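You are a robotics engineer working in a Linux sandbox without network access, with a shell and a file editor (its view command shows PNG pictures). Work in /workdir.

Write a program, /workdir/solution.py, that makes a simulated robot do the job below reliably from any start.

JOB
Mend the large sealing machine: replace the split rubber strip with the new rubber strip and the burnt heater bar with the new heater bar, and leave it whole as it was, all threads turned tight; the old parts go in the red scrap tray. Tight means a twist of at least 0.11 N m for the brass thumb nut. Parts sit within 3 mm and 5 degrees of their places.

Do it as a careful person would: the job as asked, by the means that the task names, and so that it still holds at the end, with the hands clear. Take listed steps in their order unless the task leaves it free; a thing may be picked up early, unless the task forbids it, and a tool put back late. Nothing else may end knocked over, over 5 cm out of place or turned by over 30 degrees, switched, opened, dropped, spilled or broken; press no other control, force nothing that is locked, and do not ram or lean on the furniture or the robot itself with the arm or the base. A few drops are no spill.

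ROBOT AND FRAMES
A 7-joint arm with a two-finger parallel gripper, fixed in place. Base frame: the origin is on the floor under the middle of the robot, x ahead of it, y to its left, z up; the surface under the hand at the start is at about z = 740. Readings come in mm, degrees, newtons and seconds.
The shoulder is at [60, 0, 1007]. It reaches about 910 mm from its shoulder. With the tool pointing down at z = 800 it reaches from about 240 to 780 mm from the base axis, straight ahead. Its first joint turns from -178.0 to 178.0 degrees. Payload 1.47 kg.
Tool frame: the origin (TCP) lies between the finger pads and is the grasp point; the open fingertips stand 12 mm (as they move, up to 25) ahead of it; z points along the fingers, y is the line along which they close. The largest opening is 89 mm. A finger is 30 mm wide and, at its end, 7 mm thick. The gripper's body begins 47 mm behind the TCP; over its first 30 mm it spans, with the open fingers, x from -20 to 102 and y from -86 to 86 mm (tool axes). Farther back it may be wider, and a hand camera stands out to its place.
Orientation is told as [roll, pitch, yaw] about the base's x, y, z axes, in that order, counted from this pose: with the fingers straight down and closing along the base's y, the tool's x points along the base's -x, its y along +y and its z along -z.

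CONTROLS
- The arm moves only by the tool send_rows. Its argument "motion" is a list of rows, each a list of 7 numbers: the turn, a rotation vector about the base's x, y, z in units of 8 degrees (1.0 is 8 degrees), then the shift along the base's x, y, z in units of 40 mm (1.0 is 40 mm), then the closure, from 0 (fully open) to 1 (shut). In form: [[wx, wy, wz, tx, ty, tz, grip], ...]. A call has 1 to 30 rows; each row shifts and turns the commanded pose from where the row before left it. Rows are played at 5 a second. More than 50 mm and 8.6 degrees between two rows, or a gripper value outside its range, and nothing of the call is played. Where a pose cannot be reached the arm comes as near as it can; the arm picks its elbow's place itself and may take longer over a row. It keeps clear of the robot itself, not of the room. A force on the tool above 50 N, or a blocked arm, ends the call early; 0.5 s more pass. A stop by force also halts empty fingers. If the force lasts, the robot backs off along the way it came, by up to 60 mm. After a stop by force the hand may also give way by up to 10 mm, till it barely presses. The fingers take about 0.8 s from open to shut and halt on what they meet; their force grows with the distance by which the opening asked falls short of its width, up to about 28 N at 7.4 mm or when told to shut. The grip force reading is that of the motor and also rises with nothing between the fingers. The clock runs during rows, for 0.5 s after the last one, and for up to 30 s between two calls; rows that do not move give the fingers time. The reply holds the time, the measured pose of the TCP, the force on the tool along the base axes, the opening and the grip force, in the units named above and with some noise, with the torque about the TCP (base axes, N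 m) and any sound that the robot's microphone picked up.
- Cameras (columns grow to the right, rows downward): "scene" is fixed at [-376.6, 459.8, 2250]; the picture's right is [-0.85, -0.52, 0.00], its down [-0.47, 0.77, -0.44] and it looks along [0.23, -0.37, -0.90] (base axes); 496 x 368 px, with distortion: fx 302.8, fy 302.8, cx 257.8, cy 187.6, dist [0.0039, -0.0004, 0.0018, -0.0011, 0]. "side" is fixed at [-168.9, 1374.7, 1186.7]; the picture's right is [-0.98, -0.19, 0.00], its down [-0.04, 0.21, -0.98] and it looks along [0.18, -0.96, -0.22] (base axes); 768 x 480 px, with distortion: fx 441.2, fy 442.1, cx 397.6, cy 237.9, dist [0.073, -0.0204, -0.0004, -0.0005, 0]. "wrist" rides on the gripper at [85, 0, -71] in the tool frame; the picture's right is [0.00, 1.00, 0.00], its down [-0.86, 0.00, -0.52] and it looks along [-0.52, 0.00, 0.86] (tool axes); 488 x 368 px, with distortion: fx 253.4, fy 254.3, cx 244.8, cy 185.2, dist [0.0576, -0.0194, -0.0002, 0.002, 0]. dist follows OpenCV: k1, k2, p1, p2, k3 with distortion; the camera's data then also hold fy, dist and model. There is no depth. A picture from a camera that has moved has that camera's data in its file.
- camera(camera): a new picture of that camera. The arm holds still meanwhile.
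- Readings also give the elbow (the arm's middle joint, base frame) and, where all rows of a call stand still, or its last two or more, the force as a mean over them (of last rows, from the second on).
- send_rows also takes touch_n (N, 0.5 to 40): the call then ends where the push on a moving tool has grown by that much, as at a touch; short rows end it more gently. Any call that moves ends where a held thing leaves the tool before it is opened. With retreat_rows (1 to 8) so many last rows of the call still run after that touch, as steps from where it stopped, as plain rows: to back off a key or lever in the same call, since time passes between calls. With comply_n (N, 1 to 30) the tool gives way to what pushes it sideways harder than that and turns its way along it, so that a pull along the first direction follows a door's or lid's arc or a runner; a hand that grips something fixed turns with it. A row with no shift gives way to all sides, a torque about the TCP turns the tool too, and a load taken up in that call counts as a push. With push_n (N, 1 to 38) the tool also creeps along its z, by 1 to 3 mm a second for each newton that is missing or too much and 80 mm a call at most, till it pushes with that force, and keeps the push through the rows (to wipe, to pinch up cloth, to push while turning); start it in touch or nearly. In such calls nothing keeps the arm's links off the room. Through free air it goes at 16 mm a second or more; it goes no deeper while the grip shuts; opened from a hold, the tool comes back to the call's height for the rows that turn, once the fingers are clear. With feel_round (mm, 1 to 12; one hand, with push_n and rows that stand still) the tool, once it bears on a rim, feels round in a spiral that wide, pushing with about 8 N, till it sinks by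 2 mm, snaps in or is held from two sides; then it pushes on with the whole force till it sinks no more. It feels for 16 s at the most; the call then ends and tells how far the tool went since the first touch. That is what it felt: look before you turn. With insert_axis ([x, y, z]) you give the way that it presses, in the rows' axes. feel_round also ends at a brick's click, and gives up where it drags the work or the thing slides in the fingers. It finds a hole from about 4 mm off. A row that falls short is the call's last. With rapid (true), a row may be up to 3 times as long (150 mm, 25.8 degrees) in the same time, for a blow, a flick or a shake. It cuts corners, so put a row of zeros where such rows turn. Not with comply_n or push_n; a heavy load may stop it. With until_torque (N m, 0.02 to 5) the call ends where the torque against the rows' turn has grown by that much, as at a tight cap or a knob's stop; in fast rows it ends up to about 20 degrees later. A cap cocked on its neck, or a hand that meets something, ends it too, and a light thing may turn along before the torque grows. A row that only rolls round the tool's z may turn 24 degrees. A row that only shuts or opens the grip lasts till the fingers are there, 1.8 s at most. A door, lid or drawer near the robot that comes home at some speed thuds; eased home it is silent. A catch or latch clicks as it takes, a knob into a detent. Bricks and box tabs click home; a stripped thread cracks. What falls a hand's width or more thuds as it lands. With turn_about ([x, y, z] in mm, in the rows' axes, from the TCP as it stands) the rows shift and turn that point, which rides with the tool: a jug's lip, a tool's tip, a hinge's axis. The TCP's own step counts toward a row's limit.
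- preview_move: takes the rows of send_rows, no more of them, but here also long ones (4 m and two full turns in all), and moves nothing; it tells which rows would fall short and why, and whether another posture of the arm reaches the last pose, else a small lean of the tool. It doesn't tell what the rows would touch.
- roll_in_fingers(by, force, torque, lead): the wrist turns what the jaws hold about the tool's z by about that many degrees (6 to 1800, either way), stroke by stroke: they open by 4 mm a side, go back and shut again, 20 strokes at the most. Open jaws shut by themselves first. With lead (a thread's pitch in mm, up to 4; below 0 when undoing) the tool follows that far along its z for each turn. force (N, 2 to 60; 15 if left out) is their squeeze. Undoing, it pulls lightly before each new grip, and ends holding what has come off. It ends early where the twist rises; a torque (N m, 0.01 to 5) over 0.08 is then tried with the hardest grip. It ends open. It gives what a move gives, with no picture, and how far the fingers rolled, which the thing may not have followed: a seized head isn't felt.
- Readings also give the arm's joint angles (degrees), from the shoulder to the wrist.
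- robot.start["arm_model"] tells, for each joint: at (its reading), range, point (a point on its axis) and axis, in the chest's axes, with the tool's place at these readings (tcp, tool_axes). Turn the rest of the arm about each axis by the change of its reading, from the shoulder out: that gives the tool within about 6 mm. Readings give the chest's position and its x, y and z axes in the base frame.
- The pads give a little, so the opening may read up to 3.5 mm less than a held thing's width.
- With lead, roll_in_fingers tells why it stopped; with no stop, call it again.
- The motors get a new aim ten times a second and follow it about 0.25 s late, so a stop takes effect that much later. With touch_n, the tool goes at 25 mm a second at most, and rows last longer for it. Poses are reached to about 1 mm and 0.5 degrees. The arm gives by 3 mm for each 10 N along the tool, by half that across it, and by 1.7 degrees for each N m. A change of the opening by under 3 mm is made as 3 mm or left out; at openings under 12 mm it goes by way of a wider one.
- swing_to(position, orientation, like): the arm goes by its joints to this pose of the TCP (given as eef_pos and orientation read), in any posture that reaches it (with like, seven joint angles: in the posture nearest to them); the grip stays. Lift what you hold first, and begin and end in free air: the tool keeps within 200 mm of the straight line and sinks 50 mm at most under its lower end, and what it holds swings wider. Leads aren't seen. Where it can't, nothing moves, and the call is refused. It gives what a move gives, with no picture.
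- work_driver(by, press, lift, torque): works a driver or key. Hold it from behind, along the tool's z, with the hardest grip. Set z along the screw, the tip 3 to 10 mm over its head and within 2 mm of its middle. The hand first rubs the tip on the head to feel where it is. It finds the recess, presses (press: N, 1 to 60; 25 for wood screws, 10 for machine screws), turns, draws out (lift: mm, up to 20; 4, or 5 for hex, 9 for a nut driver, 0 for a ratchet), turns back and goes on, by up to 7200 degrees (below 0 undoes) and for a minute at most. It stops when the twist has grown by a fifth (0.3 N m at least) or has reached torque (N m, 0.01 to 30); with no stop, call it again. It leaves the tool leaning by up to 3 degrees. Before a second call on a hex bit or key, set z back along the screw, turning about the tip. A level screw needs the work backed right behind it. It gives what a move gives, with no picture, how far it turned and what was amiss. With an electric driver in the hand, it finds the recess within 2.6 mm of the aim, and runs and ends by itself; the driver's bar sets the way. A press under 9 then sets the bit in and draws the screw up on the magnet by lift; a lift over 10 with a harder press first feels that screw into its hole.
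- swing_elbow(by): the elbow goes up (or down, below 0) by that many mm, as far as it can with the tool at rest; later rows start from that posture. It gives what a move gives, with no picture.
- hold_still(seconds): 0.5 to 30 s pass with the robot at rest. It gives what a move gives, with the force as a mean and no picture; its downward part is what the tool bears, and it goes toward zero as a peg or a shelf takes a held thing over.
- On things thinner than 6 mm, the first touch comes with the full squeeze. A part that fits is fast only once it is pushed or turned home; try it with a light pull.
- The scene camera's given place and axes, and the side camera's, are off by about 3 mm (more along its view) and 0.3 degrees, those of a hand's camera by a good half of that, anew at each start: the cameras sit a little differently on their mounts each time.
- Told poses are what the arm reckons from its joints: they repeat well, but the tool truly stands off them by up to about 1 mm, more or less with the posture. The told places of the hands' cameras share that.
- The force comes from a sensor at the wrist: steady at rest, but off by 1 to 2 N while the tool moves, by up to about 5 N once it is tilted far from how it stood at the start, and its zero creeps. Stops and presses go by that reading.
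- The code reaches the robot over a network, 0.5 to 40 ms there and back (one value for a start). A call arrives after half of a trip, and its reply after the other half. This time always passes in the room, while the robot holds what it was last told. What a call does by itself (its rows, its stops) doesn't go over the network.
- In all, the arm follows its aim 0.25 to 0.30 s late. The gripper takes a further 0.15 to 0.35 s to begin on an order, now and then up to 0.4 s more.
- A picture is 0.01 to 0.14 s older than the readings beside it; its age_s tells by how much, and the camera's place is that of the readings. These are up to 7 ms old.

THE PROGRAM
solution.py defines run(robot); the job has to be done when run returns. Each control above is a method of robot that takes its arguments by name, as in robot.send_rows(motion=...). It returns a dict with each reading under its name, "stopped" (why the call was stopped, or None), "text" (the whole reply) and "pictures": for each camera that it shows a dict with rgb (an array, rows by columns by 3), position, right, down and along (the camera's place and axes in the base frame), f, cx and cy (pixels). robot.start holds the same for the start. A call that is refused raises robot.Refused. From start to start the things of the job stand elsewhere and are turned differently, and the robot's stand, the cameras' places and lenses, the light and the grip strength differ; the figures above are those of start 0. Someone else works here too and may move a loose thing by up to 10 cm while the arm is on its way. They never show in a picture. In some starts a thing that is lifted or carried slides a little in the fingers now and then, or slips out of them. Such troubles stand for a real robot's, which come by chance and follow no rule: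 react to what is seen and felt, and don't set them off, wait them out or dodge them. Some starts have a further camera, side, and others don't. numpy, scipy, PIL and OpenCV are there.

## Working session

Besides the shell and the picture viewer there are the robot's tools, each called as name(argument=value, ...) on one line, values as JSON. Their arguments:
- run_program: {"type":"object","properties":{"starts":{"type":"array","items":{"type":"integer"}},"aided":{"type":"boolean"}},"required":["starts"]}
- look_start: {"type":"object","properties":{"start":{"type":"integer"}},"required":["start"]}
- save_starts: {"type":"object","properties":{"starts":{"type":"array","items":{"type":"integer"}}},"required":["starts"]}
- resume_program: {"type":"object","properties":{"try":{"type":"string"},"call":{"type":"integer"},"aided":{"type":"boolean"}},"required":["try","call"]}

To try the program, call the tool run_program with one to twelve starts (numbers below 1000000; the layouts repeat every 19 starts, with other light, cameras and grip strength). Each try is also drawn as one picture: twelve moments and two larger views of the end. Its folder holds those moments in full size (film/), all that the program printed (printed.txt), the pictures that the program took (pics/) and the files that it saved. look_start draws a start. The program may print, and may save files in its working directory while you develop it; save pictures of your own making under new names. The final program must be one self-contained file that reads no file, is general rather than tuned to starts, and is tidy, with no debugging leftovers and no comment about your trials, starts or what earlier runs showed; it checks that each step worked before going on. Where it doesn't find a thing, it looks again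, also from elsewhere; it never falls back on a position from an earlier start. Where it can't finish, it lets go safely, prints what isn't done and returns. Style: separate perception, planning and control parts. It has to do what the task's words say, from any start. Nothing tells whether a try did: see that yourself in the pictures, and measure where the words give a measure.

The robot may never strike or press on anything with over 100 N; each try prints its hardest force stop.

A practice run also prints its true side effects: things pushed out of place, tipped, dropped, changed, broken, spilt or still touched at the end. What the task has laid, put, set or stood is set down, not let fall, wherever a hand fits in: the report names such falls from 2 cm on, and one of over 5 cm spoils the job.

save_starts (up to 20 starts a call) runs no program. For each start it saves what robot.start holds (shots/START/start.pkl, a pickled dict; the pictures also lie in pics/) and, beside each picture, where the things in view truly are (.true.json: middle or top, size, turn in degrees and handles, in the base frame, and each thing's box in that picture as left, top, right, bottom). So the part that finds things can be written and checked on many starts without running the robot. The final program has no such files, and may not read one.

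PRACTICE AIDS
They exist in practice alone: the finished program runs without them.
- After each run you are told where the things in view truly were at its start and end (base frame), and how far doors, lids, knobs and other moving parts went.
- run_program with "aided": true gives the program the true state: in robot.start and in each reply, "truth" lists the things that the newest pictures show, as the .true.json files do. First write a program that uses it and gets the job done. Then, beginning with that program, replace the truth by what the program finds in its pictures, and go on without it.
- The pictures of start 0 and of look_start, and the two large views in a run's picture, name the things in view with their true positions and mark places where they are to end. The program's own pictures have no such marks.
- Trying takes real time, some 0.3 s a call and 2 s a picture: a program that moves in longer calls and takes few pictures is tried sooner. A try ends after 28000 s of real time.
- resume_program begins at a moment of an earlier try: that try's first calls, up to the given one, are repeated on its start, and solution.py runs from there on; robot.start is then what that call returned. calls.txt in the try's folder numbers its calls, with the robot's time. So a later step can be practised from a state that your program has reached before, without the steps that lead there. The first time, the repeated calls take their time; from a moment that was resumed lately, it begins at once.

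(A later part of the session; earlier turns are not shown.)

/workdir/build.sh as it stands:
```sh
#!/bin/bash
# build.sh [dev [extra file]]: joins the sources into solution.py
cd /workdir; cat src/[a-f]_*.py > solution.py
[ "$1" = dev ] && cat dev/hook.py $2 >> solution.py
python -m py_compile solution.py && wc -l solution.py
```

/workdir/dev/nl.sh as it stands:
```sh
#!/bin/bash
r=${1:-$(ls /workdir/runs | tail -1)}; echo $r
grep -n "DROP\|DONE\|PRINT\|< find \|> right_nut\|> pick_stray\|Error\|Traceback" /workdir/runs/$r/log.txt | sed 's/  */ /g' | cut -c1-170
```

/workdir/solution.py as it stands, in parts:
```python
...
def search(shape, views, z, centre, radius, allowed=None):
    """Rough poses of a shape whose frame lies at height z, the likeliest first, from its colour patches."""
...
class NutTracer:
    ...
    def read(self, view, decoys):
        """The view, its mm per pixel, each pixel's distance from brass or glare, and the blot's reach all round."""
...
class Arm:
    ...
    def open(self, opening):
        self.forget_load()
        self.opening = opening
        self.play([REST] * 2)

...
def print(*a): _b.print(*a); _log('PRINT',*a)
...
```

```bash
cd /workdir; dev/nl.sh | cut -c1-130 | head -90
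```

```text
060_start118
40:DROP at 398.5 166.6 813.9 TRUE 398 166 778 y77 t0 768 787
43:PRINT Trouble: the thumb nut slipped from the fingers.
66: < find 0.00 mid 398.2 166.9 777.5 tilt 6 head -54 TRUE 398 166 778 y77 t0 768 787
84:DONE start 0 1 16 None TRUE 398 166 777 y146 t0 768 787
106:DROP at 398.2 166.6 809.2 TRUE 398 166 778 y78 t0 768 787
109:PRINT Trouble: the thumb nut slipped from the fingers.
132: < find 0.00 mid 398.1 167.0 777.4 tilt 7 head -50 TRUE 398 166 778 y78 t0 768 787
181:DONE undo 0 1 0 None TRUE 440 162 773 y7 t0 764 783
222:DROP at 398.8 167.3 814.7 TRUE 398 166 778 y6 t0 768 787
225:PRINT Trouble: the thumb nut slipped from the fingers.
248: < find 0.00 mid 398.0 166.7 777.1 tilt 9 head -61 TRUE 398 166 778 y6 t0 768 787
266:DONE start 1 1 17 None TRUE 398 166 777 y75 t0 768 787
288:DROP at 398.0 166.5 810.1 TRUE 398 166 778 y6 t0 768 787
291:PRINT Trouble: the thumb nut slipped from the fingers.
314: < find 0.00 mid 397.7 166.8 777.3 tilt 8 head -51 TRUE 398 166 778 y6 t0 768 787
350:DONE undo 1 1 1 None TRUE 440 163 773 y7 t0 764 783
391:DROP at 411.3 410.4 813.1 TRUE 410 410 778 y155 t0 768 787
394:PRINT Trouble: the thumb nut slipped from the fingers.
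417: < find 0.00 mid 409.3 410.8 778.4 tilt 9 head -1 TRUE 410 410 778 y155 t0 768 787
436:DONE start 2 -1 18 None TRUE 410 410 777 y-112 t0 768 787
467:DROP at 410.7 410.8 812.5 TRUE 440 417 773 y139 t180 764 783
470:PRINT Trouble: the thumb nut slipped from the fingers.
493: < find 0.00 mid 440.2 417.0 775.2 tilt 176 head 87 TRUE 440 417 773 y139 t180 764 783
494: > pick_stray_nut thumb nut
504: > right_nut thumb nut
533: < find 0.00 mid 558.6 153.9 775.2 tilt 93 head 74 TRUE 558 153 775 y166 t90 760 789
534: > pick_stray_nut thumb nut
543: > right_nut thumb nut
573: < find 0.00 mid 558.9 158.0 774.2 tilt 59 head 85 TRUE 558 157 774 y-156 t58 756 791
574: > pick_stray_nut thumb nut
583: > right_nut thumb nut
612: < find 0.00 mid 558.6 157.5 774.3 tilt 2 head -178 TRUE 558 157 773 y-138 t0 764 783
647:DONE undo 2 -1 2 None TRUE 451 408 773 y-138 t0 764 783
686:DROP at 416.0 409.9 817.2 TRUE 447 410 773 y-51 t180 764 783
689:PRINT Trouble: the thumb nut slipped from the fingers.
712: < find 0.00 mid 446.9 411.3 775.3 tilt 169 head -60 TRUE 447 410 773 y-51 t180 764 783
713: > pick_stray_nut thumb nut
722: > right_nut thumb nut
751: < find 0.00 mid 558.8 155.3 775.0 tilt 92 head -260 TRUE 558 155 774 y9 t90 760 789
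752: > pick_stray_nut thumb nut
761: > right_nut thumb nut
791: < find 0.00 mid 557.8 158.3 775.1 tilt 95 head 83 TRUE 557 158 775 y-3 t90 760 789
792: > pick_stray_nut thumb nut
801: > right_nut thumb nut
831: < find 0.00 mid 558.7 157.1 774.4 tilt 59 head 89 TRUE 558 156 774 y27 t58 756 791
832: > pick_stray_nut thumb nut
841: > right_nut thumb nut
870: < find 0.00 mid 558.0 158.5 774.1 tilt 2 head -184 TRUE 558 158 773 y42 t0 764 783
916:DONE start 3 -1 12 None TRUE 408 410 777 y134 t0 768 787
948:DROP at 424.0 409.9 814.5 TRUE 424 409 773 y-51 t0 764 783
951:PRINT Trouble: the thumb nut slipped from the fingers.
974: < find 0.00 mid 423.9 410.0 774.2 tilt 10 head -84 TRUE 424 409 773 y-51 t0 764 783
975: > pick_stray_nut thumb nut
985: > right_nut thumb nut
1015: < find 0.00 mid 557.9 160.8 774.3 tilt 2 head -187 TRUE 558 160 773 y-140 t0 764 783
1050:DONE undo 3 -1 5 None TRUE 452 411 773 y-141 t0 764 783
1088:DROP at 418.7 165.0 817.5 TRUE 418 162 773 y6 t0 764 783
1091:PRINT Trouble: the thumb nut slipped from the fingers.
1114: < find 0.00 mid 419.1 163.4 773.8 tilt 3 head -43 TRUE 418 162 773 y6 t0 764 783
1115: > pick_stray_nut thumb nut
1124: > right_nut thumb nut
1153: < find 0.00 mid 558.2 159.5 774.0 tilt 2 head -233 TRUE 558 159 773 y-84 t0 764 783
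1195:DONE start 4 1 11 None TRUE 397 166 777 y-15 t0 768 787
1218:DROP at 419.2 164.2 814.6 TRUE 419 163 773 y-84 t0 764 783
1221:PRINT Trouble: the thumb nut slipped from the fingers.
1244: < find 0.00 mid 419.6 164.1 773.8 tilt 2 head -39 TRUE 419 163 773 y-84 t0 764 783
1245: > pick_stray_nut thumb nut
1254: > right_nut thumb nut
1283: < find 0.00 mid 558.2 158.0 774.2 tilt 3 head -179 TRUE 558 157 773 y-144 t0 764 783
1317:DONE undo 4 1 6 None TRUE 440 161 773 y-144 t0 764 783
1358:DROP at 397.7 166.3 815.4 TRUE 398 169 785 y-144 t10 773 797
1361:PRINT Trouble: the thumb nut slipped from the fingers.
1384: < find 0.00 mid 396.6 167.0 778.1 tilt 9 head -53 TRUE 397 166 778 y-148 t0 768 787
1403:DONE start 5 1 19 None TRUE 397 166 777 y-78 t0 768 787
1426:DROP at 396.5 166.4 809.3 TRUE 397 166 778 y-148 t0 768 787
1429:PRINT Trouble: the thumb nut slipped from the fingers.
1452: < find 0.00 mid 396.3 166.8 777.7 tilt 5 head -65 TRUE 397 166 778 y-148 t0 768 787
1486:DONE undo 5 1 0 None TRUE 441 163 773 y-145 t0 764 783
1609:PRINT A nut is tight, at 0.18 N m.
1628:PRINT Trouble: the machine was not where it had been.
1788:PRINT A nut is tight, at 0.17 N m.
```

```bash
cd /workdir; ./build.sh; python3 - <<'EOF'
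import ast,re,collections
s=open('solution.py').read()
print('long',[i+1 for i,l in enumerate(s.split('\n')) if len(l)>120])
t=ast.parse(s)
defs=set()
for n in ast.walk(t):
    if isinstance(n,(ast.FunctionDef,ast.ClassDef)): defs.add(n.name)
    if isinstance(n,ast.Name) and isinstance(n.ctx,ast.Store): defs.add(n.id)
    if isinstance(n,ast.alias): defs.add(n.asname or n.name)
    if isinstance(n,ast.arg): defs.add(n.arg)
c=collections.Counter(re.findall(r'\w+',s))
print('unused',[d for d in defs if c[d]<2])
# locals assigned and never read
for f in ast.walk(t):
    if isinstance(f,ast.FunctionDef):
        st={n.id for n in ast.walk(f) if isinstance(n,ast.Name) and isinstance(n.ctx,ast.Store)}|{a.arg for a in f.args.args}
        ld={n.id for n in ast.walk(f) if isinstance(n,ast.Name) and isinstance(n.ctx,ast.Load)}
        if st-ld-{'_','self'}: print(f.name,st-ld-{'_','self'})
print([l for l in s.split('\n') if re.search(r'(?<![.\w])open\(|pickle|truth|DEV',l)])
EOF
rm -rf dev/src_061; cp -r src dev/src_061; cp solution.py dev/solution_061.py; md5sum solution.py
```

```text
2086 solution.py
long []
unused ['run']
['    def open(self, opening):']
a9f1f12579b47966fca883501cc4643c  solution.py
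```

run_program(starts=[190,191,192,193,194,195,196,197,198,199])

```text
start 190: the program ran to its end; ended at 1203 s after 686 calls; force stops 0; side effects: none; picture: runs/061_start190/film.png
truly, at the start (base frame, mm): large vacuum sealer middle [469.0, 267.0, 758.0], turned -89.0 degrees; new heater bar middle [657.0, 240.0, 746.0], turned -92.0 degrees; brass thumb nut middle [440.0, 388.0, 773.0], turned -89.0 degrees; brass thumb nut middle [443.0, 144.0, 773.0], turned -89.0 degrees; foam ring middle [483.0, 267.0, 768.0], turned -89.0 degrees; foam ring middle [559.0, 268.0, 768.0], turned -89.0 degrees; new rubber strip middle [721.0, 182.0, 747.0], turned -84.0 degrees; split rubber strip middle [601.0, 268.0, 767.0], turned -89.0 degrees; burnt heater bar middle [441.0, 266.0, 767.0], turned -89.0 degrees; scrap top [605.0, -4.0, 744.0], turned -88.0 degrees; large sealer lid middle [573.0, 268.0, 752.0], turned to 180.0 degrees (shut 0.0, open 180.0); red scrap tray middle [605.0, -4.0, 751.0], turned -88.0 degrees; white card box lid flap middle [513.0, 519.0, 741.0], turned to 0.0 degrees (shut 90.0, open 0.0)
truly, at the end (base frame, mm): large vacuum sealer middle [468.0, 267.0, 758.0], turned -89.0 degrees; new heater bar middle [441.0, 266.0, 767.0], turned -90.0 degrees; brass thumb nut middle [439.0, 389.0, 773.0], turned -83.0 degrees; brass thumb nut middle [442.0, 145.0, 773.0], turned 30.0 degrees; foam ring middle [482.0, 267.0, 768.0], turned -89.0 degrees; foam ring middle [558.0, 268.0, 768.0], turned -89.0 degrees; new rubber strip middle [600.0, 268.0, 767.0], turned -89.0 degrees; split rubber strip middle [604.0, 23.0, 751.0], turned -177.0 degrees; burnt heater bar middle [606.0, -6.0, 750.0], turned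 -177.0 degrees; scrap top [605.0, -4.0, 744.0], turned -88.0 degrees; red scrap tray middle [605.0, -4.0, 751.0], turned -88.0 degrees; large sealer lid middle [572.0, 268.0, 752.0], turned to 180.0 degrees (shut 0.0, open 180.0)
truly, parts that move: large sealer lid turns from 0 (shut) to 180 (open) degrees: 180 at the start, 180 to 180 on the way, 180 at the end; white card box lid flap turns from 90 (shut) to 0 (open) degrees: 0 at the start, 0 to 0 on the way, 0 at the end; white card box right lid wing turns from 90 (shut) to 0 (open) degrees: 0 at the start, 0 to 0 on the way, 0 at the end; white card box lid turns from 90 (shut) to 0 (open) degrees: 0 at the start, 0 to 0 on the way, 0 at the end; white card box left lid wing turns from 90 (shut) to 0 (open) degrees: 0 at the start, 0 to 0 on the way, 0 at the end; white card box right back ear turns from 90 (shut) to 0 (open) degrees: 0 at the start, 0 to 0 on the way, 0 at the end
Trouble: the new heater bar slipped from the fingers.
Trouble: the nut did not go over its stud.
A nut is tight, at 0.17 N m.
A nut is tight, at 0.17 N m.

start 191: the program ran to its end; ended at 912 s after 528 calls; force stops 0; side effects: none; picture: runs/061_start191/film.png
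truly, at the start (base frame, mm): large vacuum sealer middle [512.0, 260.0, 758.0], turned -99.0 degrees; new heater bar middle [708.0, 288.0, 746.0], turned -94.0 degrees; brass thumb nut middle [504.0, 385.0, 773.0], turned -99.0 degrees; brass thumb nut middle [464.0, 144.0, 773.0], turned -99.0 degrees; foam ring middle [526.0, 258.0, 768.0], turned -99.0 degrees; foam ring middle [601.0, 245.0, 768.0], turned -99.0 degrees; new rubber strip middle [758.0, 258.0, 747.0], turned -90.0 degrees; split rubber strip middle [642.0, 238.0, 767.0], turned -99.0 degrees; burnt heater bar middle [484.0, 265.0, 767.0], turned -99.0 degrees; scrap top [606.0, -38.0, 744.0], turned -94.0 degrees; large sealer lid middle [614.0, 243.0, 752.0], turned to 180.0 degrees (shut 0.0, open 180.0); white card box lid flap middle [563.0, 519.0, 741.0], turned to 0.0 degrees (shut 90.0, open 0.0); white card box right lid wing middle [472.0, 598.0, 741.0], turned to 0.0 degrees (shut 90.0, open 0.0); white card box lid middle [563.0, 600.0, 741.0], turned to 0.0 degrees (shut 90.0, open 0.0)
truly, at the end (base frame, mm): large vacuum sealer middle [511.0, 260.0, 758.0], turned -99.0 degrees; new heater bar middle [484.0, 265.0, 767.0], turned -99.0 degrees; brass thumb nut middle [504.0, 385.0, 773.0], turned 131.0 degrees; brass thumb nut middle [464.0, 144.0, 773.0], turned 35.0 degrees; foam ring middle [525.0, 258.0, 768.0], turned -99.0 degrees; foam ring middle [600.0, 245.0, 768.0], turned -99.0 degrees; new rubber strip middle [642.0, 238.0, 767.0], turned -99.0 degrees; split rubber strip middle [610.0, -11.0, 751.0], turned 174.0 degrees; burnt heater bar middle [606.0, -39.0, 750.0], turned 175.0 degrees; scrap top [606.0, -37.0, 744.0], turned -95.0 degrees; red scrap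 tray middle [606.0, -37.0, 751.0], turned -95.0 degrees; large sealer lid middle [613.0, 243.0, 752.0], turned to 180.0 degrees (shut 0.0, open 180.0)
truly, parts that move: large sealer lid turns from 0 (shut) to 180 (open) degrees: 180 at the start, 180 to 180 on the way, 180 at the end; white card box lid flap turns from 90 (shut) to 0 (open) degrees: 0 at the start, 0 to 0 on the way, 0 at the end; white card box right lid wing turns from 90 (shut) to 0 (open) degrees: 0 at the start, 0 to 0 on the way, 0 at the end; white card box lid turns from 90 (shut) to 0 (open) degrees: 0 at the start, 0 to 0 on the way, 0 at the end; white card box left lid wing turns from 90 (shut) to 0 (open) degrees: 0 at the start, 0 to 0 on the way, 0 at the end; white card box right back ear turns from 90 (shut) to 0 (open) degrees: 0 at the start, 0 to 0 on the way, 0 at the end
A nut is tight, at 0.16 N m.
A nut is tight, at 0.18 N m.

start 192: the program ran to its end; ended at 1058 s after 583 calls; force stops 0; side effects: none; picture: runs/061_start192/film.png
truly, at the start (base frame, mm): large vacuum sealer middle [333.0, 229.0, 758.0], turned -94.0 degrees; new heater bar middle [593.0, 154.0, 746.0], turned -89.0 degrees; brass thumb nut middle [314.0, 353.0, 773.0], turned -94.0 degrees; brass thumb nut middle [296.0, 109.0, 773.0], turned -94.0 degrees; foam ring middle [347.0, 228.0, 768.0], turned -94.0 degrees; foam ring middle [423.0, 223.0, 768.0], turned -94.0 degrees; new rubber strip middle [534.0, 214.0, 745.0], turned -84.0 degrees; split rubber strip middle [464.0, 220.0, 767.0], turned -94.0 degrees; burnt heater bar middle [305.0, 231.0, 767.0], turned -94.0 degrees; scrap top [443.0, -98.0, 744.0], turned -80.0 degrees; white card box right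 lid wing middle [322.0, 498.0, 741.0], turned to 0.0 degrees (shut 90.0, open 0.0); white card box right back ear middle [313.0, 587.0, 741.0], turned to 0.0 degrees (shut 90.0, open 0.0); white card box lid flap middle [413.0, 419.0, 741.0], turned to 0.0 degrees (shut 90.0, open 0.0); white card box lid middle [413.0, 500.0, 741.0], turned to 0.0 degrees (shut 90.0, open 0.0); white card box right side middle [313.0, 677.0, 741.0], turned to 0.0 degrees (shut 90.0, open 0.0); white card box back wall middle [413.0, 586.0, 741.0], turned to -0.0 degrees (shut 90.0, open 0.0)
truly, at the end (base frame, mm): large vacuum sealer middle [332.0, 229.0, 758.0], turned -94.0 degrees; new heater bar middle [304.0, 230.0, 767.0], turned -94.0 degrees; brass thumb nut middle [313.0, 353.0, 773.0], turned 66.0 degrees; brass thumb nut middle [296.0, 109.0, 773.0], turned 42.0 degrees; foam ring middle [346.0, 228.0, 768.0], turned -94.0 degrees; foam ring middle [422.0, 223.0, 768.0], turned -94.0 degrees; new rubber strip middle [464.0, 219.0, 767.0], turned 86.0 degrees; split rubber strip middle [439.0, -72.0, 751.0], turned -170.0 degrees; burnt heater bar middle [444.0, -100.0, 750.0], turned -170.0 degrees; scrap top [444.0, -98.0, 744.0], turned -80.0 degrees; red scrap tray middle [444.0, -98.0, 751.0], turned -80.0 degrees; large sealer lid middle [436.0, 222.0, 752.0], turned to 180.0 degrees (shut 0.0, open 180.0); leaflet middle [749.0, 158.0, 873.0], turned -87.0 degrees
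truly, parts that move: white card box right lid wing turns from 90 (shut) to 0 (open) degrees: 0 at the start, 0 to 0 on the way, 0 at the end; white card box right back ear turns from 90 (shut) to 0 (open) degrees: 0 at the start, 0 to 0 on the way, 0 at the end; white card box lid flap turns from 90 (shut) to 0 (open) degrees: 0 at the start, 0 to 0 on the way, 0 at the end; white card box lid turns from 90 (shut) to 0 (open) degrees: 0 at the start, 0 to 0 on the way, 0 at the end; white card box right side turns from 90 (shut) to 0 (open) degrees: 0 at the start, 0 to 0 on the way, 0 at the end; white card box back wall turns from 90 (shut) to 0 (open) degrees: -0 at the start, -0 to -0 on the way, -0 at the end; large sealer lid turns from 0 (shut) to 180 (open) degrees: 180 at the start, 180 to 180 on the way, 180 at the end; white card box left lid wing turns from 90 (shut) to 0 (open) degrees: 0 at the start, 0 to 0 on the way, 0 at the end
Trouble: the fingers did not close on the new heater bar as they should.
A nut is tight, at 0.17 N m.
A nut is tight, at 0.17 N m.

start 193: the program ran to its end; ended at 1042 s after 601 calls; force stops 0; side effects: none; picture: runs/061_start193/film.png
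truly, at the start (base frame, mm): large vacuum sealer middle [482.0, 327.0, 758.0], turned -96.0 degrees; new heater bar middle [574.0, 105.0, 746.0], turned 175.0 degrees; brass thumb nut middle [468.0, 452.0, 773.0], turned -96.0 degrees; brass thumb nut middle [441.0, 209.0, 773.0], turned -96.0 degrees; foam ring middle [496.0, 326.0, 768.0], turned -96.0 degrees; foam ring middle [572.0, 317.0, 768.0], turned -96.0 degrees; new rubber strip middle [764.0, 300.0, 745.0], turned -107.0 degrees; split rubber strip middle [613.0, 313.0, 767.0], turned -96.0 degrees; burnt heater bar middle [454.0, 330.0, 767.0], turned -96.0 degrees; scrap top [592.0, 10.0, 744.0], turned -92.0 degrees; large sealer lid middle [585.0, 316.0, 752.0], turned to 180.0 degrees (shut 0.0, open 180.0); white card box right lid wing middle [472.0, 598.0, 741.0], turned to 0.0 degrees (shut 90.0, open 0.0); white card box lid flap middle [563.0, 519.0, 741.0], turned to 0.0 degrees (shut 90.0, open 0.0)
truly, at the end (base frame, mm): large vacuum sealer middle [481.0, 327.0, 758.0], turned -96.0 degrees; new heater bar middle [453.0, 330.0, 767.0], turned -96.0 degrees; brass thumb nut middle [466.0, 452.0, 773.0], turned 5.0 degrees; brass thumb nut middle [440.0, 209.0, 773.0], turned -7.0 degrees; foam ring middle [495.0, 326.0, 768.0], turned -96.0 degrees; foam ring middle [570.0, 318.0, 768.0], turned -96.0 degrees; new rubber strip middle [612.0, 313.0, 767.0], turned 84.0 degrees; split rubber strip middle [594.0, 37.0, 751.0], turned 178.0 degrees; burnt heater bar middle [591.0, 8.0, 750.0], turned 178.0 degrees; scrap top [592.0, 10.0, 744.0], turned -92.0 degrees; red scrap tray middle [592.0, 10.0, 751.0], turned -92.0 degrees; large sealer lid middle [584.0, 316.0, 752.0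], turned to 180.0 degrees (shut 0.0, open 180.0)
truly, parts that move: large sealer lid turns from 0 (shut) to 180 (open) degrees: 180 at the start, 180 to 180 on the way, 180 at the end; white card box right lid wing turns from 90 (shut) to 0 (open) degrees: 0 at the start, 0 to 0 on the way, 0 at the end; white card box lid flap turns from 90 (shut) to 0 (open) degrees: 0 at the start, 0 to 0 on the way, 0 at the end; white card box lid turns from 90 (shut) to 0 (open) degrees: 0 at the start, 0 to 0 on the way, 0 at the end; white card box left lid wing turns from 90 (shut) to 0 (open) degrees: 0 at the start, 0 to 0 on the way, 0 at the end; white card box right back ear turns from 90 (shut) to 0 (open) degrees: 0 at the start, 0 to 0 on the way, 0 at the end
A nut is tight, at 0.17 N m.
A nut is tight, at 0.17 N m.

start 194: the program ran to its end; ended at 908 s after 517 calls; force stops 0; side effects: none; picture: runs/061_start194/film.png
truly, at the start (base frame, mm): large vacuum sealer middle [433.0, 287.0, 758.0], turned -93.0 degrees; new heater bar middle [650.0, 238.0, 746.0], turned -84.0 degrees; brass thumb nut middle [410.0, 410.0, 773.0], turned -93.0 degrees; brass thumb nut middle [399.0, 166.0, 773.0], turned -93.0 degrees; foam ring middle [447.0, 286.0, 768.0], turned -93.0 degrees; foam ring middle [523.0, 283.0, 768.0], turned -93.0 degrees; new rubber strip middle [696.0, 205.0, 747.0], turned -88.0 degrees; split rubber strip middle [564.0, 281.0, 767.0], turned -93.0 degrees; burnt heater bar middle [405.0, 288.0, 767.0], turned -93.0 degrees; scrap top [536.0, -91.0, 744.0], turned -80.0 degrees; red scrap tray middle [536.0, -91.0, 751.0], turned -80.0 degrees; large sealer lid middle [536.0, 282.0, 752.0], turned to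 180.0 degrees (shut 0.0, open 180.0); leaflet middle [827.0, 91.0, 873.0], turned -91.0 degrees
truly, at the end (base frame, mm): large vacuum sealer middle [432.0, 287.0, 758.0], turned -93.0 degrees; new heater bar middle [404.0, 288.0, 767.0], turned -93.0 degrees; brass thumb nut middle [411.0, 410.0, 773.0], turned 124.0 degrees; brass thumb nut middle [398.0, 166.0, 773.0], turned 45.0 degrees; foam ring middle [446.0, 286.0, 768.0], turned -93.0 degrees; foam ring middle [522.0, 282.0, 768.0], turned -93.0 degrees; new rubber strip middle [564.0, 280.0, 767.0], turned -93.0 degrees; split rubber strip middle [531.0, -65.0, 751.0], turned -170.0 degrees; burnt heater bar middle [535.0, -92.0, 750.0], turned -171.0 degrees; scrap top [536.0, -90.0, 744.0], turned -80.0 degrees; red scrap tray middle [536.0, -90.0, 751.0], turned -80.0 degrees; leaflet middle [827.0, 91.0, 873.0], turned -91.0 degrees
truly, parts that move: large sealer lid turns from 0 (shut) to 180 (open) degrees: 180 at the start, 180 to 180 on the way, 180 at the end; white card box right lid wing turns from 90 (shut) to 0 (open) degrees: 0 at the start, 0 to 0 on the way, 0 at the end; white card box right back ear turns from 90 (shut) to 0 (open) degrees: 0 at the start, 0 to 0 on the way, 0 at the end; white card box lid flap turns from 90 (shut) to 0 (open) degrees: 0 at the start, 0 to 0 on the way, 0 at the end; white card box lid turns from 90 (shut) to 0 (open) degrees: 0 at the start, 0 to 0 on the way, 0 at the end; white card box left lid wing turns from 90 (shut) to 0 (open) degrees: 0 at the start, 0 to 0 on the way, 0 at the end; white card box left back ear turns from 90 (shut) to 0 (open) degrees: 0 at the start, 0 to 0 on the way, 0 at the end
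A nut is tight, at 0.17 N m.
A nut is tight, at 0.20 N m.

start 195: the program ran to its end; ended at 944 s after 511 calls; force stops 0; side effects: none; picture: runs/061_start195/film.png
truly, at the start (base frame, mm): large vacuum sealer middle [452.0, 309.0, 758.0], turned -101.0 degrees; new heater bar middle [648.0, 287.0, 746.0], turned -93.0 degrees; brass thumb nut middle [448.0, 435.0, 773.0], turned -101.0 degrees; brass thumb nut middle [401.0, 195.0, 773.0], turned -101.0 degrees; foam ring middle [466.0, 307.0, 768.0], turned -101.0 degrees; foam ring middle [540.0, 292.0, 768.0], turned -101.0 degrees; new rubber strip middle [694.0, 305.0, 747.0], turned -89.0 degrees; split rubber strip middle [581.0, 284.0, 767.0], turned -101.0 degrees; burnt heater bar middle [424.0, 315.0, 767.0], turned -101.0 degrees; scrap top [547.0, -11.0, 744.0], turned -95.0 degrees; large sealer lid middle [553.0, 290.0, 752.0], turned to 180.0 degrees (shut 0.0, open 180.0); white card box lid flap middle [513.0, 519.0, 741.0], turned to 0.0 degrees (shut 90.0, open 0.0); white card box right lid wing middle [422.0, 598.0, 741.0], turned to 0.0 degrees (shut 90.0, open 0.0); white card box lid middle [513.0, 600.0, 741.0], turned to 0.0 degrees (shut 90.0, open 0.0); red scrap tray middle [547.0, -11.0, 751.0], turned -95.0 degrees; white card box left lid wing middle [604.0, 598.0, 741.0], turned to 0.0 degrees (shut 90.0, open 0.0)
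truly, at the end (base frame, mm): large vacuum sealer middle [451.0, 309.0, 758.0], turned -101.0 degrees; new heater bar middle [424.0, 315.0, 767.0], turned -101.0 degrees; brass thumb nut middle [447.0, 435.0, 773.0], turned 50.0 degrees; brass thumb nut middle [400.0, 195.0, 773.0], turned -63.0 degrees; foam ring middle [465.0, 307.0, 768.0], turned -101.0 degrees; foam ring middle [539.0, 292.0, 768.0], turned -101.0 degrees; new rubber strip middle [581.0, 284.0, 767.0], turned -101.0 degrees; split rubber strip middle [549.0, 16.0, 751.0], turned 175.0 degrees; burnt heater bar middle [549.0, -12.0, 750.0], turned 175.0 degrees; scrap top [548.0, -10.0, 744.0], turned -95.0 degrees; red scrap tray middle [548.0, -10.0, 751.0], turned -95.0 degrees; large sealer lid middle [553.0, 289.0, 752.0], turned to 180.0 degrees (shut 0.0, open 180.0)
truly, parts that move: large sealer lid turns from 0 (shut) to 180 (open) degrees: 180 at the start, 180 to 180 on the way, 180 at the end; white card box lid flap turns from 90 (shut) to 0 (open) degrees: 0 at the start, 0 to 0 on the way, 0 at the end; white card box right lid wing turns from 90 (shut) to 0 (open) degrees: 0 at the start, 0 to 0 on the way, 0 at the end; white card box lid turns from 90 (shut) to 0 (open) degrees: 0 at the start, 0 to 0 on the way, 0 at the end; white card box left lid wing turns from 90 (shut) to 0 (open) degrees: 0 at the start, 0 to 0 on the way, 0 at the end; white card box right back ear turns from 90 (shut) to 0 (open) degrees: 0 at the start, 0 to 0 on the way, 0 at the end
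Trouble: the burnt heater bar slipped from the fingers.
A nut is tight, at 0.17 N m.
A nut is tight, at 0.20 N m.

start 196: the program ran to its end; ended at 1084 s after 648 calls; force stops 0; side effects: none; picture: runs/061_start196/film.png
truly, at the start (base frame, mm): large vacuum sealer middle [423.0, 254.0, 758.0], turned -98.0 degrees; new heater bar middle [606.0, 170.0, 746.0], turned -89.0 degrees; brass thumb nut middle [412.0, 379.0, 773.0], turned -98.0 degrees; brass thumb nut middle [378.0, 137.0, 773.0], turned -98.0 degrees; foam ring middle [437.0, 252.0, 768.0], turned -98.0 degrees; foam ring middle [512.0, 241.0, 768.0], turned -98.0 degrees; new rubber strip middle [666.0, 177.0, 747.0], turned -94.0 degrees; split rubber strip middle [554.0, 235.0, 767.0], turned -98.0 degrees; burnt heater bar middle [395.0, 258.0, 767.0], turned -98.0 degrees; scrap top [514.0, -85.0, 744.0], turned -100.0 degrees; white card box lid flap middle [463.0, 469.0, 741.0], turned to 0.0 degrees (shut 90.0, open 0.0); large sealer lid middle [525.0, 239.0, 752.0], turned to 180.0 degrees (shut 0.0, open 180.0); white card box right lid wing middle [372.0, 548.0, 741.0], turned to 0.0 degrees (shut 90.0, open 0.0)
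truly, at the end (base frame, mm): large vacuum sealer middle [422.0, 254.0, 758.0], turned -98.0 degrees; new heater bar middle [395.0, 257.0, 767.0], turned -98.0 degrees; brass thumb nut middle [411.0, 378.0, 773.0], turned 92.0 degrees; brass thumb nut middle [377.0, 137.0, 773.0], turned 54.0 degrees; foam ring middle [436.0, 252.0, 768.0], turned -98.0 degrees; foam ring middle [511.0, 241.0, 768.0], turned -98.0 degrees; new rubber strip middle [553.0, 235.0, 767.0], turned -98.0 degrees; split rubber strip middle [518.0, -57.0, 751.0], turned 170.0 degrees; burnt heater bar middle [513.0, -88.0, 750.0], turned 169.0 degrees; scrap top [514.0, -84.0, 744.0], turned -100.0 degrees; red scrap tray middle [514.0, -84.0, 751.0], turned -100.0 degrees; large sealer lid middle [524.0, 239.0, 752.0], turned to 180.0 degrees (shut 0.0, open 180.0)
truly, parts that move: white card box lid flap turns from 90 (shut) to 0 (open) degrees: 0 at the start, 0 to 0 on the way, 0 at the end; large sealer lid turns from 0 (shut) to 180 (open) degrees: 180 at the start, 180 to 180 on the way, 180 at the end; white card box right lid wing turns from 90 (shut) to 0 (open) degrees: 0 at the start, 0 to 0 on the way, 0 at the end; white card box right back ear turns from 90 (shut) to 0 (open) degrees: 0 at the start, 0 to 0 on the way, 0 at the end; white card box lid turns from 90 (shut) to 0 (open) degrees: 0 at the start, 0 to 0 on the way, 0 at the end; white card box left lid wing turns from 90 (shut) to 0 (open) degrees: 0 at the start, 0 to 0 on the way, 0 at the end; white card box back wall turns from 90 (shut) to 0 (open) degrees: -0 at the start, -0 to -0 on the way, -0 at the end
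Trouble: the nut did not go over its stud.
A nut is tight, at 0.16 N m.
A nut is tight, at 0.16 N m.

start 197: the program ran to its end; ended at 992 s after 561 calls; force stops 0; side effects: none; picture: runs/061_start197/film.png
truly, at the start (base frame, mm): large vacuum sealer middle [478.0, 267.0, 758.0], turned -96.0 degrees; new heater bar middle [689.0, 298.0, 746.0], turned -102.0 degrees; brass thumb nut middle [461.0, 391.0, 773.0], turned -96.0 degrees; brass thumb nut middle [438.0, 148.0, 773.0], turned -96.0 degrees; foam ring middle [491.0, 265.0, 768.0], turned -96.0 degrees; foam ring middle [567.0, 258.0, 768.0], turned -96.0 degrees; new rubber strip middle [750.0, 258.0, 747.0], turned -91.0 degrees; split rubber strip middle [609.0, 254.0, 767.0], turned -96.0 degrees; burnt heater bar middle [450.0, 269.0, 767.0], turned -96.0 degrees; scrap top [603.0, -30.0, 744.0], turned -93.0 degrees; red scrap tray middle [603.0, -30.0, 751.0], turned -93.0 degrees; large sealer lid middle [581.0, 257.0, 752.0], turned to 180.0 degrees (shut 0.0, open 180.0)
truly, at the end (base frame, mm): large vacuum sealer middle [477.0, 267.0, 758.0], turned -95.0 degrees; new heater bar middle [449.0, 269.0, 767.0], turned -95.0 degrees; brass thumb nut middle [461.0, 391.0, 773.0], turned 143.0 degrees; brass thumb nut middle [437.0, 148.0, 773.0], turned -55.0 degrees; foam ring middle [491.0, 265.0, 768.0], turned -95.0 degrees; foam ring middle [567.0, 258.0, 768.0], turned -95.0 degrees; new rubber strip middle [608.0, 254.0, 767.0], turned -95.0 degrees; split rubber strip middle [605.0, -4.0, 751.0], turned 177.0 degrees; burnt heater bar middle [604.0, -32.0, 750.0], turned 177.0 degrees; scrap top [603.0, -30.0, 744.0], turned -93.0 degrees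; red scrap tray middle [603.0, -30.0, 751.0], turned -93.0 degrees; large sealer lid middle [580.0, 257.0, 752.0], turned to 180.0 degrees (shut 0.0, open 180.0)
truly, parts that move: large sealer lid turns from 0 (shut) to 180 (open) degrees: 180 at the start, 180 to 180 on the way, 180 at the end; white card box lid flap turns from 90 (shut) to 0 (open) degrees: 0 at the start, 0 to 0 on the way, 0 at the end; white card box right lid wing turns from 90 (shut) to 0 (open) degrees: 0 at the start, 0 to 0 on the way, 0 at the end; white card box lid turns from 90 (shut) to 0 (open) degrees: 0 at the start, 0 to 0 on the way, 0 at the end; white card box left lid wing turns from 90 (shut) to 0 (open) degrees: 0 at the start, 0 to 0 on the way, 0 at the end; white card box right back ear turns from 90 (shut) to 0 (open) degrees: 0 at the start, 0 to 0 on the way, 0 at the end
A nut is tight, at 0.17 N m.
A nut is tight, at 0.16 N m.

start 198: the program ran to its end; ended at 1008 s after 575 calls; force stops 0; side effects: none; picture: runs/061_start198/film.png
truly, at the start (base frame, mm): large vacuum sealer middle [462.0, 368.0, 759.0], turned -90.0 degrees; new heater bar middle [515.0, 88.0, 746.0], turned 8.0 degrees; brass thumb nut middle [434.0, 489.0, 776.0], turned -90.0 degrees; brass thumb nut middle [434.0, 245.0, 774.0], turned -90.0 degrees; foam ring middle [476.0, 368.0, 769.0], turned -90.0 degrees; foam ring middle [552.0, 368.0, 769.0], turned -90.0 degrees; new rubber strip middle [699.0, 285.0, 747.0], turned -92.0 degrees; split rubber strip middle [594.0, 368.0, 768.0], turned -90.0 degrees; burnt heater bar middle [434.0, 368.0, 769.0], turned -90.0 degrees; scrap top [548.0, -24.0, 744.0], turned -90.0 degrees; red scrap tray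 middle [548.0, -24.0, 751.0], turned -90.0 degrees
truly, at the end (base frame, mm): large vacuum sealer middle [465.0, 367.0, 759.0], turned -91.0 degrees; new heater bar middle [438.0, 367.0, 769.0], turned 89.0 degrees; brass thumb nut middle [440.0, 489.0, 776.0], turned 123.0 degrees; brass thumb nut middle [435.0, 245.0, 774.0], turned 8.0 degrees; foam ring middle [479.0, 366.0, 769.0], turned -91.0 degrees; foam ring middle [555.0, 365.0, 769.0], turned -91.0 degrees; new rubber strip middle [597.0, 364.0, 768.0], turned -91.0 degrees; split rubber strip middle [549.0, 1.0, 751.0], turned -180.0 degrees; burnt heater bar middle [549.0, -27.0, 750.0], turned -180.0 degrees; scrap top [548.0, -24.0, 744.0], turned -90.0 degrees; red scrap tray middle [548.0, -24.0, 751.0], turned -90.0 degrees
truly, parts that move: white card box right lid wing turns from 90 (shut) to 0 (open) degrees: -0 at the start, -0 to -0 on the way, -0 at the end; large sealer lid turns from 0 (shut) to 180 (open) degrees: 180 at the start, 179.9 to 180 on the way, 180 at the end; white card box lid flap turns from 90 (shut) to 0 (open) degrees: -0.2 at the start, -0.3 to -0.1 on the way, -0.2 at the end; white card box lid turns from 90 (shut) to 0 (open) degrees: 0 at the start, 0 to 0 on the way, -0 at the end; white card box left lid wing turns from 90 (shut) to 0 (open) degrees: 0 at the start, 0 to 0 on the way, 0 at the end; white card box right back ear turns from 90 (shut) to 0 (open) degrees: -0 at the start, -0 to -0 on the way, -0 at the end; white card box back wall turns from 90 (shut) to 0 (open) degrees: 0 at the start, 0 to 0 on the way, 0 at the end
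A nut is tight, at 0.16 N m.
Trouble: the machine was not where it had been.
A nut is tight, at 0.16 N m.

start 199: the program ran to its end; ended at 1256 s after 744 calls; force stops 0; side effects: none; picture: runs/061_start199/film.png
truly, at the start (base frame, mm): large vacuum sealer middle [532.0, 161.0, 758.0], turned -93.0 degrees; new heater bar middle [714.0, 176.0, 746.0], turned -90.0 degrees; brass thumb nut middle [510.0, 284.0, 773.0], turned -93.0 degrees; brass thumb nut middle [498.0, 40.0, 773.0], turned -93.0 degrees; foam ring middle [545.0, 160.0, 768.0], turned -93.0 degrees; foam ring middle [621.0, 156.0, 768.0], turned -93.0 degrees; new rubber strip middle [766.0, 184.0, 747.0], turned -96.0 degrees; split rubber strip middle [663.0, 154.0, 767.0], turned -93.0 degrees; burnt heater bar middle [504.0, 162.0, 767.0], turned -93.0 degrees; scrap top [586.0, -140.0, 744.0], turned -79.0 degrees; white card box right lid wing middle [472.0, 498.0, 741.0], turned to 0.0 degrees (shut 90.0, open 0.0); white card box lid flap middle [563.0, 419.0, 741.0], turned to 0.0 degrees (shut 90.0, open 0.0); white card box right back ear middle [463.0, 587.0, 741.0], turned to 0.0 degrees (shut 90.0, open 0.0); white card box lid middle [563.0, 500.0, 741.0], turned to 0.0 degrees (shut 90.0, open 0.0)
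truly, at the end (base frame, mm): large vacuum sealer middle [531.0, 161.0, 758.0], turned -93.0 degrees; new heater bar middle [503.0, 162.0, 767.0], turned -93.0 degrees; brass thumb nut middle [509.0, 284.0, 773.0], turned -7.0 degrees; brass thumb nut middle [497.0, 40.0, 773.0], turned 155.0 degrees; foam ring middle [545.0, 160.0, 768.0], turned -93.0 degrees; foam ring middle [621.0, 156.0, 768.0], turned -93.0 degrees; new rubber strip middle [663.0, 154.0, 767.0], turned -93.0 degrees; split rubber strip middle [579.0, -115.0, 751.0], turned -168.0 degrees; burnt heater bar middle [587.0, -141.0, 750.0], turned -169.0 degrees; scrap top [586.0, -140.0, 744.0], turned -79.0 degrees; red scrap tray middle [586.0, -140.0, 751.0], turned -79.0 degrees; large sealer lid middle [634.0, 156.0, 752.0], turned to 180.0 degrees (shut 0.0, open 180.0)
truly, parts that move: white card box right lid wing turns from 90 (shut) to 0 (open) degrees: 0 at the start, 0 to 0 on the way, 0 at the end; white card box lid flap turns from 90 (shut) to 0 (open) degrees: 0 at the start, 0 to 0 on the way, 0 at the end; white card box right back ear turns from 90 (shut) to 0 (open) degrees: 0 at the start, 0 to 0 on the way, 0 at the end; white card box lid turns from 90 (shut) to 0 (open) degrees: 0 at the start, 0 to 0 on the way, 0 at the end; large sealer lid turns from 0 (shut) to 180 (open) degrees: 180 at the start, 180 to 180 on the way, 180 at the end; white card box left lid wing turns from 90 (shut) to 0 (open) degrees: 0 at the start, 0 to 0 on the way, 0 at the end
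Trouble: the new strip did not go into its place.
Trouble: the new strip did not go into its place.
A nut is tight, at 0.17 N m.
A nut is tight, at 0.17 N m.
```

View /workdir/runs/061_start199/film.png

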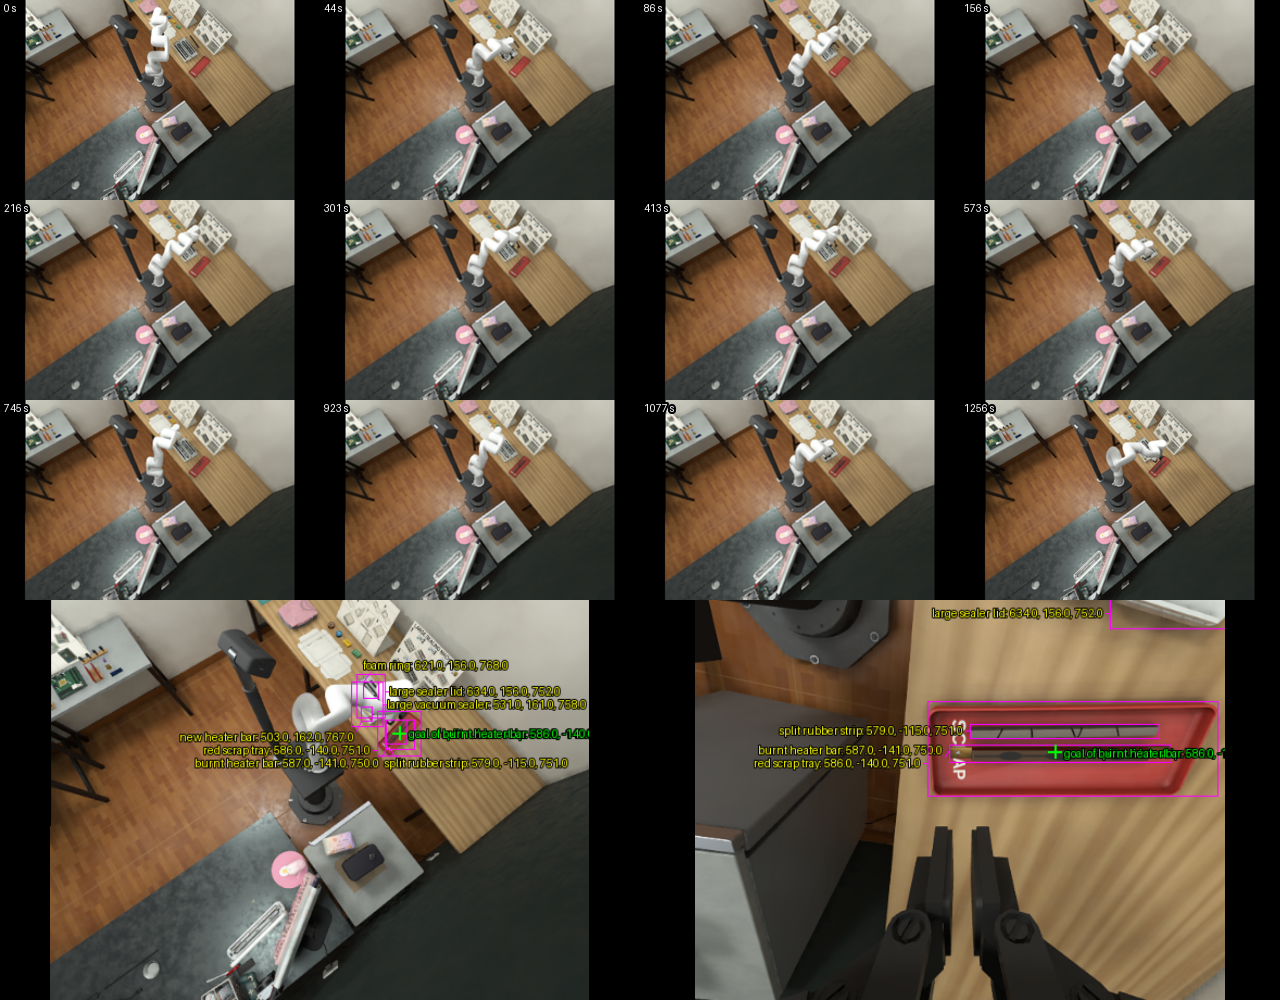

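```bash
cd /workdir; ls runs/061_start199 runs/061_start199/pics | head -40; sed -n 100,125p runs/061_start199/calls.txt | cut -c1-220; cat runs/061_start199/printed.txt
```

```text
runs/061_start199:
calls.txt
film
film.png
pics
printed.txt
solution.py

runs/061_start199/pics:
000_scene.json
000_scene.png
000_side.json
000_side.png
000_wrist.json
000_wrist.png
006_wrist.json
006_wrist.png
009_wrist.json
009_wrist.png
013_wrist.json
013_wrist.png
016_wrist.json
016_wrist.png
020_wrist.json
020_wrist.png
024_wrist.json
024_wrist.png
027_wrist.json
027_wrist.png
031_wrist.json
031_wrist.png
035_wrist.json
035_wrist.png
038_wrist.json
038_wrist.png
042_wrist.json
042_wrist.png
046_wrist.json
046_wrist.png
051_wrist.json
100 173.5 s send_rows
101 174.6 s send_rows
102 175.6 s send_rows
103 176.5 s send_rows
104 178.4 s send_rows
105 179.6 s send_rows
106 180.6 s send_rows
107 181.9 s send_rows
108 183.2 s send_rows
109 184.6 s send_rows
110 186.8 s send_rows
111 187.9 s send_rows
112 188.8 s send_rows
113 191.2 s send_rows
114 192.3 s send_rows
115 193.2 s send_rows
116 194.6 s send_rows
117 196.0 s send_rows
118 197.3 s send_rows
119 198.7 s send_rows
120 200.0 s send_rows
121 201.4 s send_rows
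122 202.7 s send_rows
123 204.5 s send_rows
124 206.7 s send_rows
125 207.6 s send_rows
Trouble: the new strip did not go into its place.
Trouble: the new strip did not go into its place.
A nut is tight, at 0.17 N m.
A nut is tight, at 0.17 N m.
```

```bash
cd /workdir; ./build.sh dev
```

```text
2181 solution.py
```

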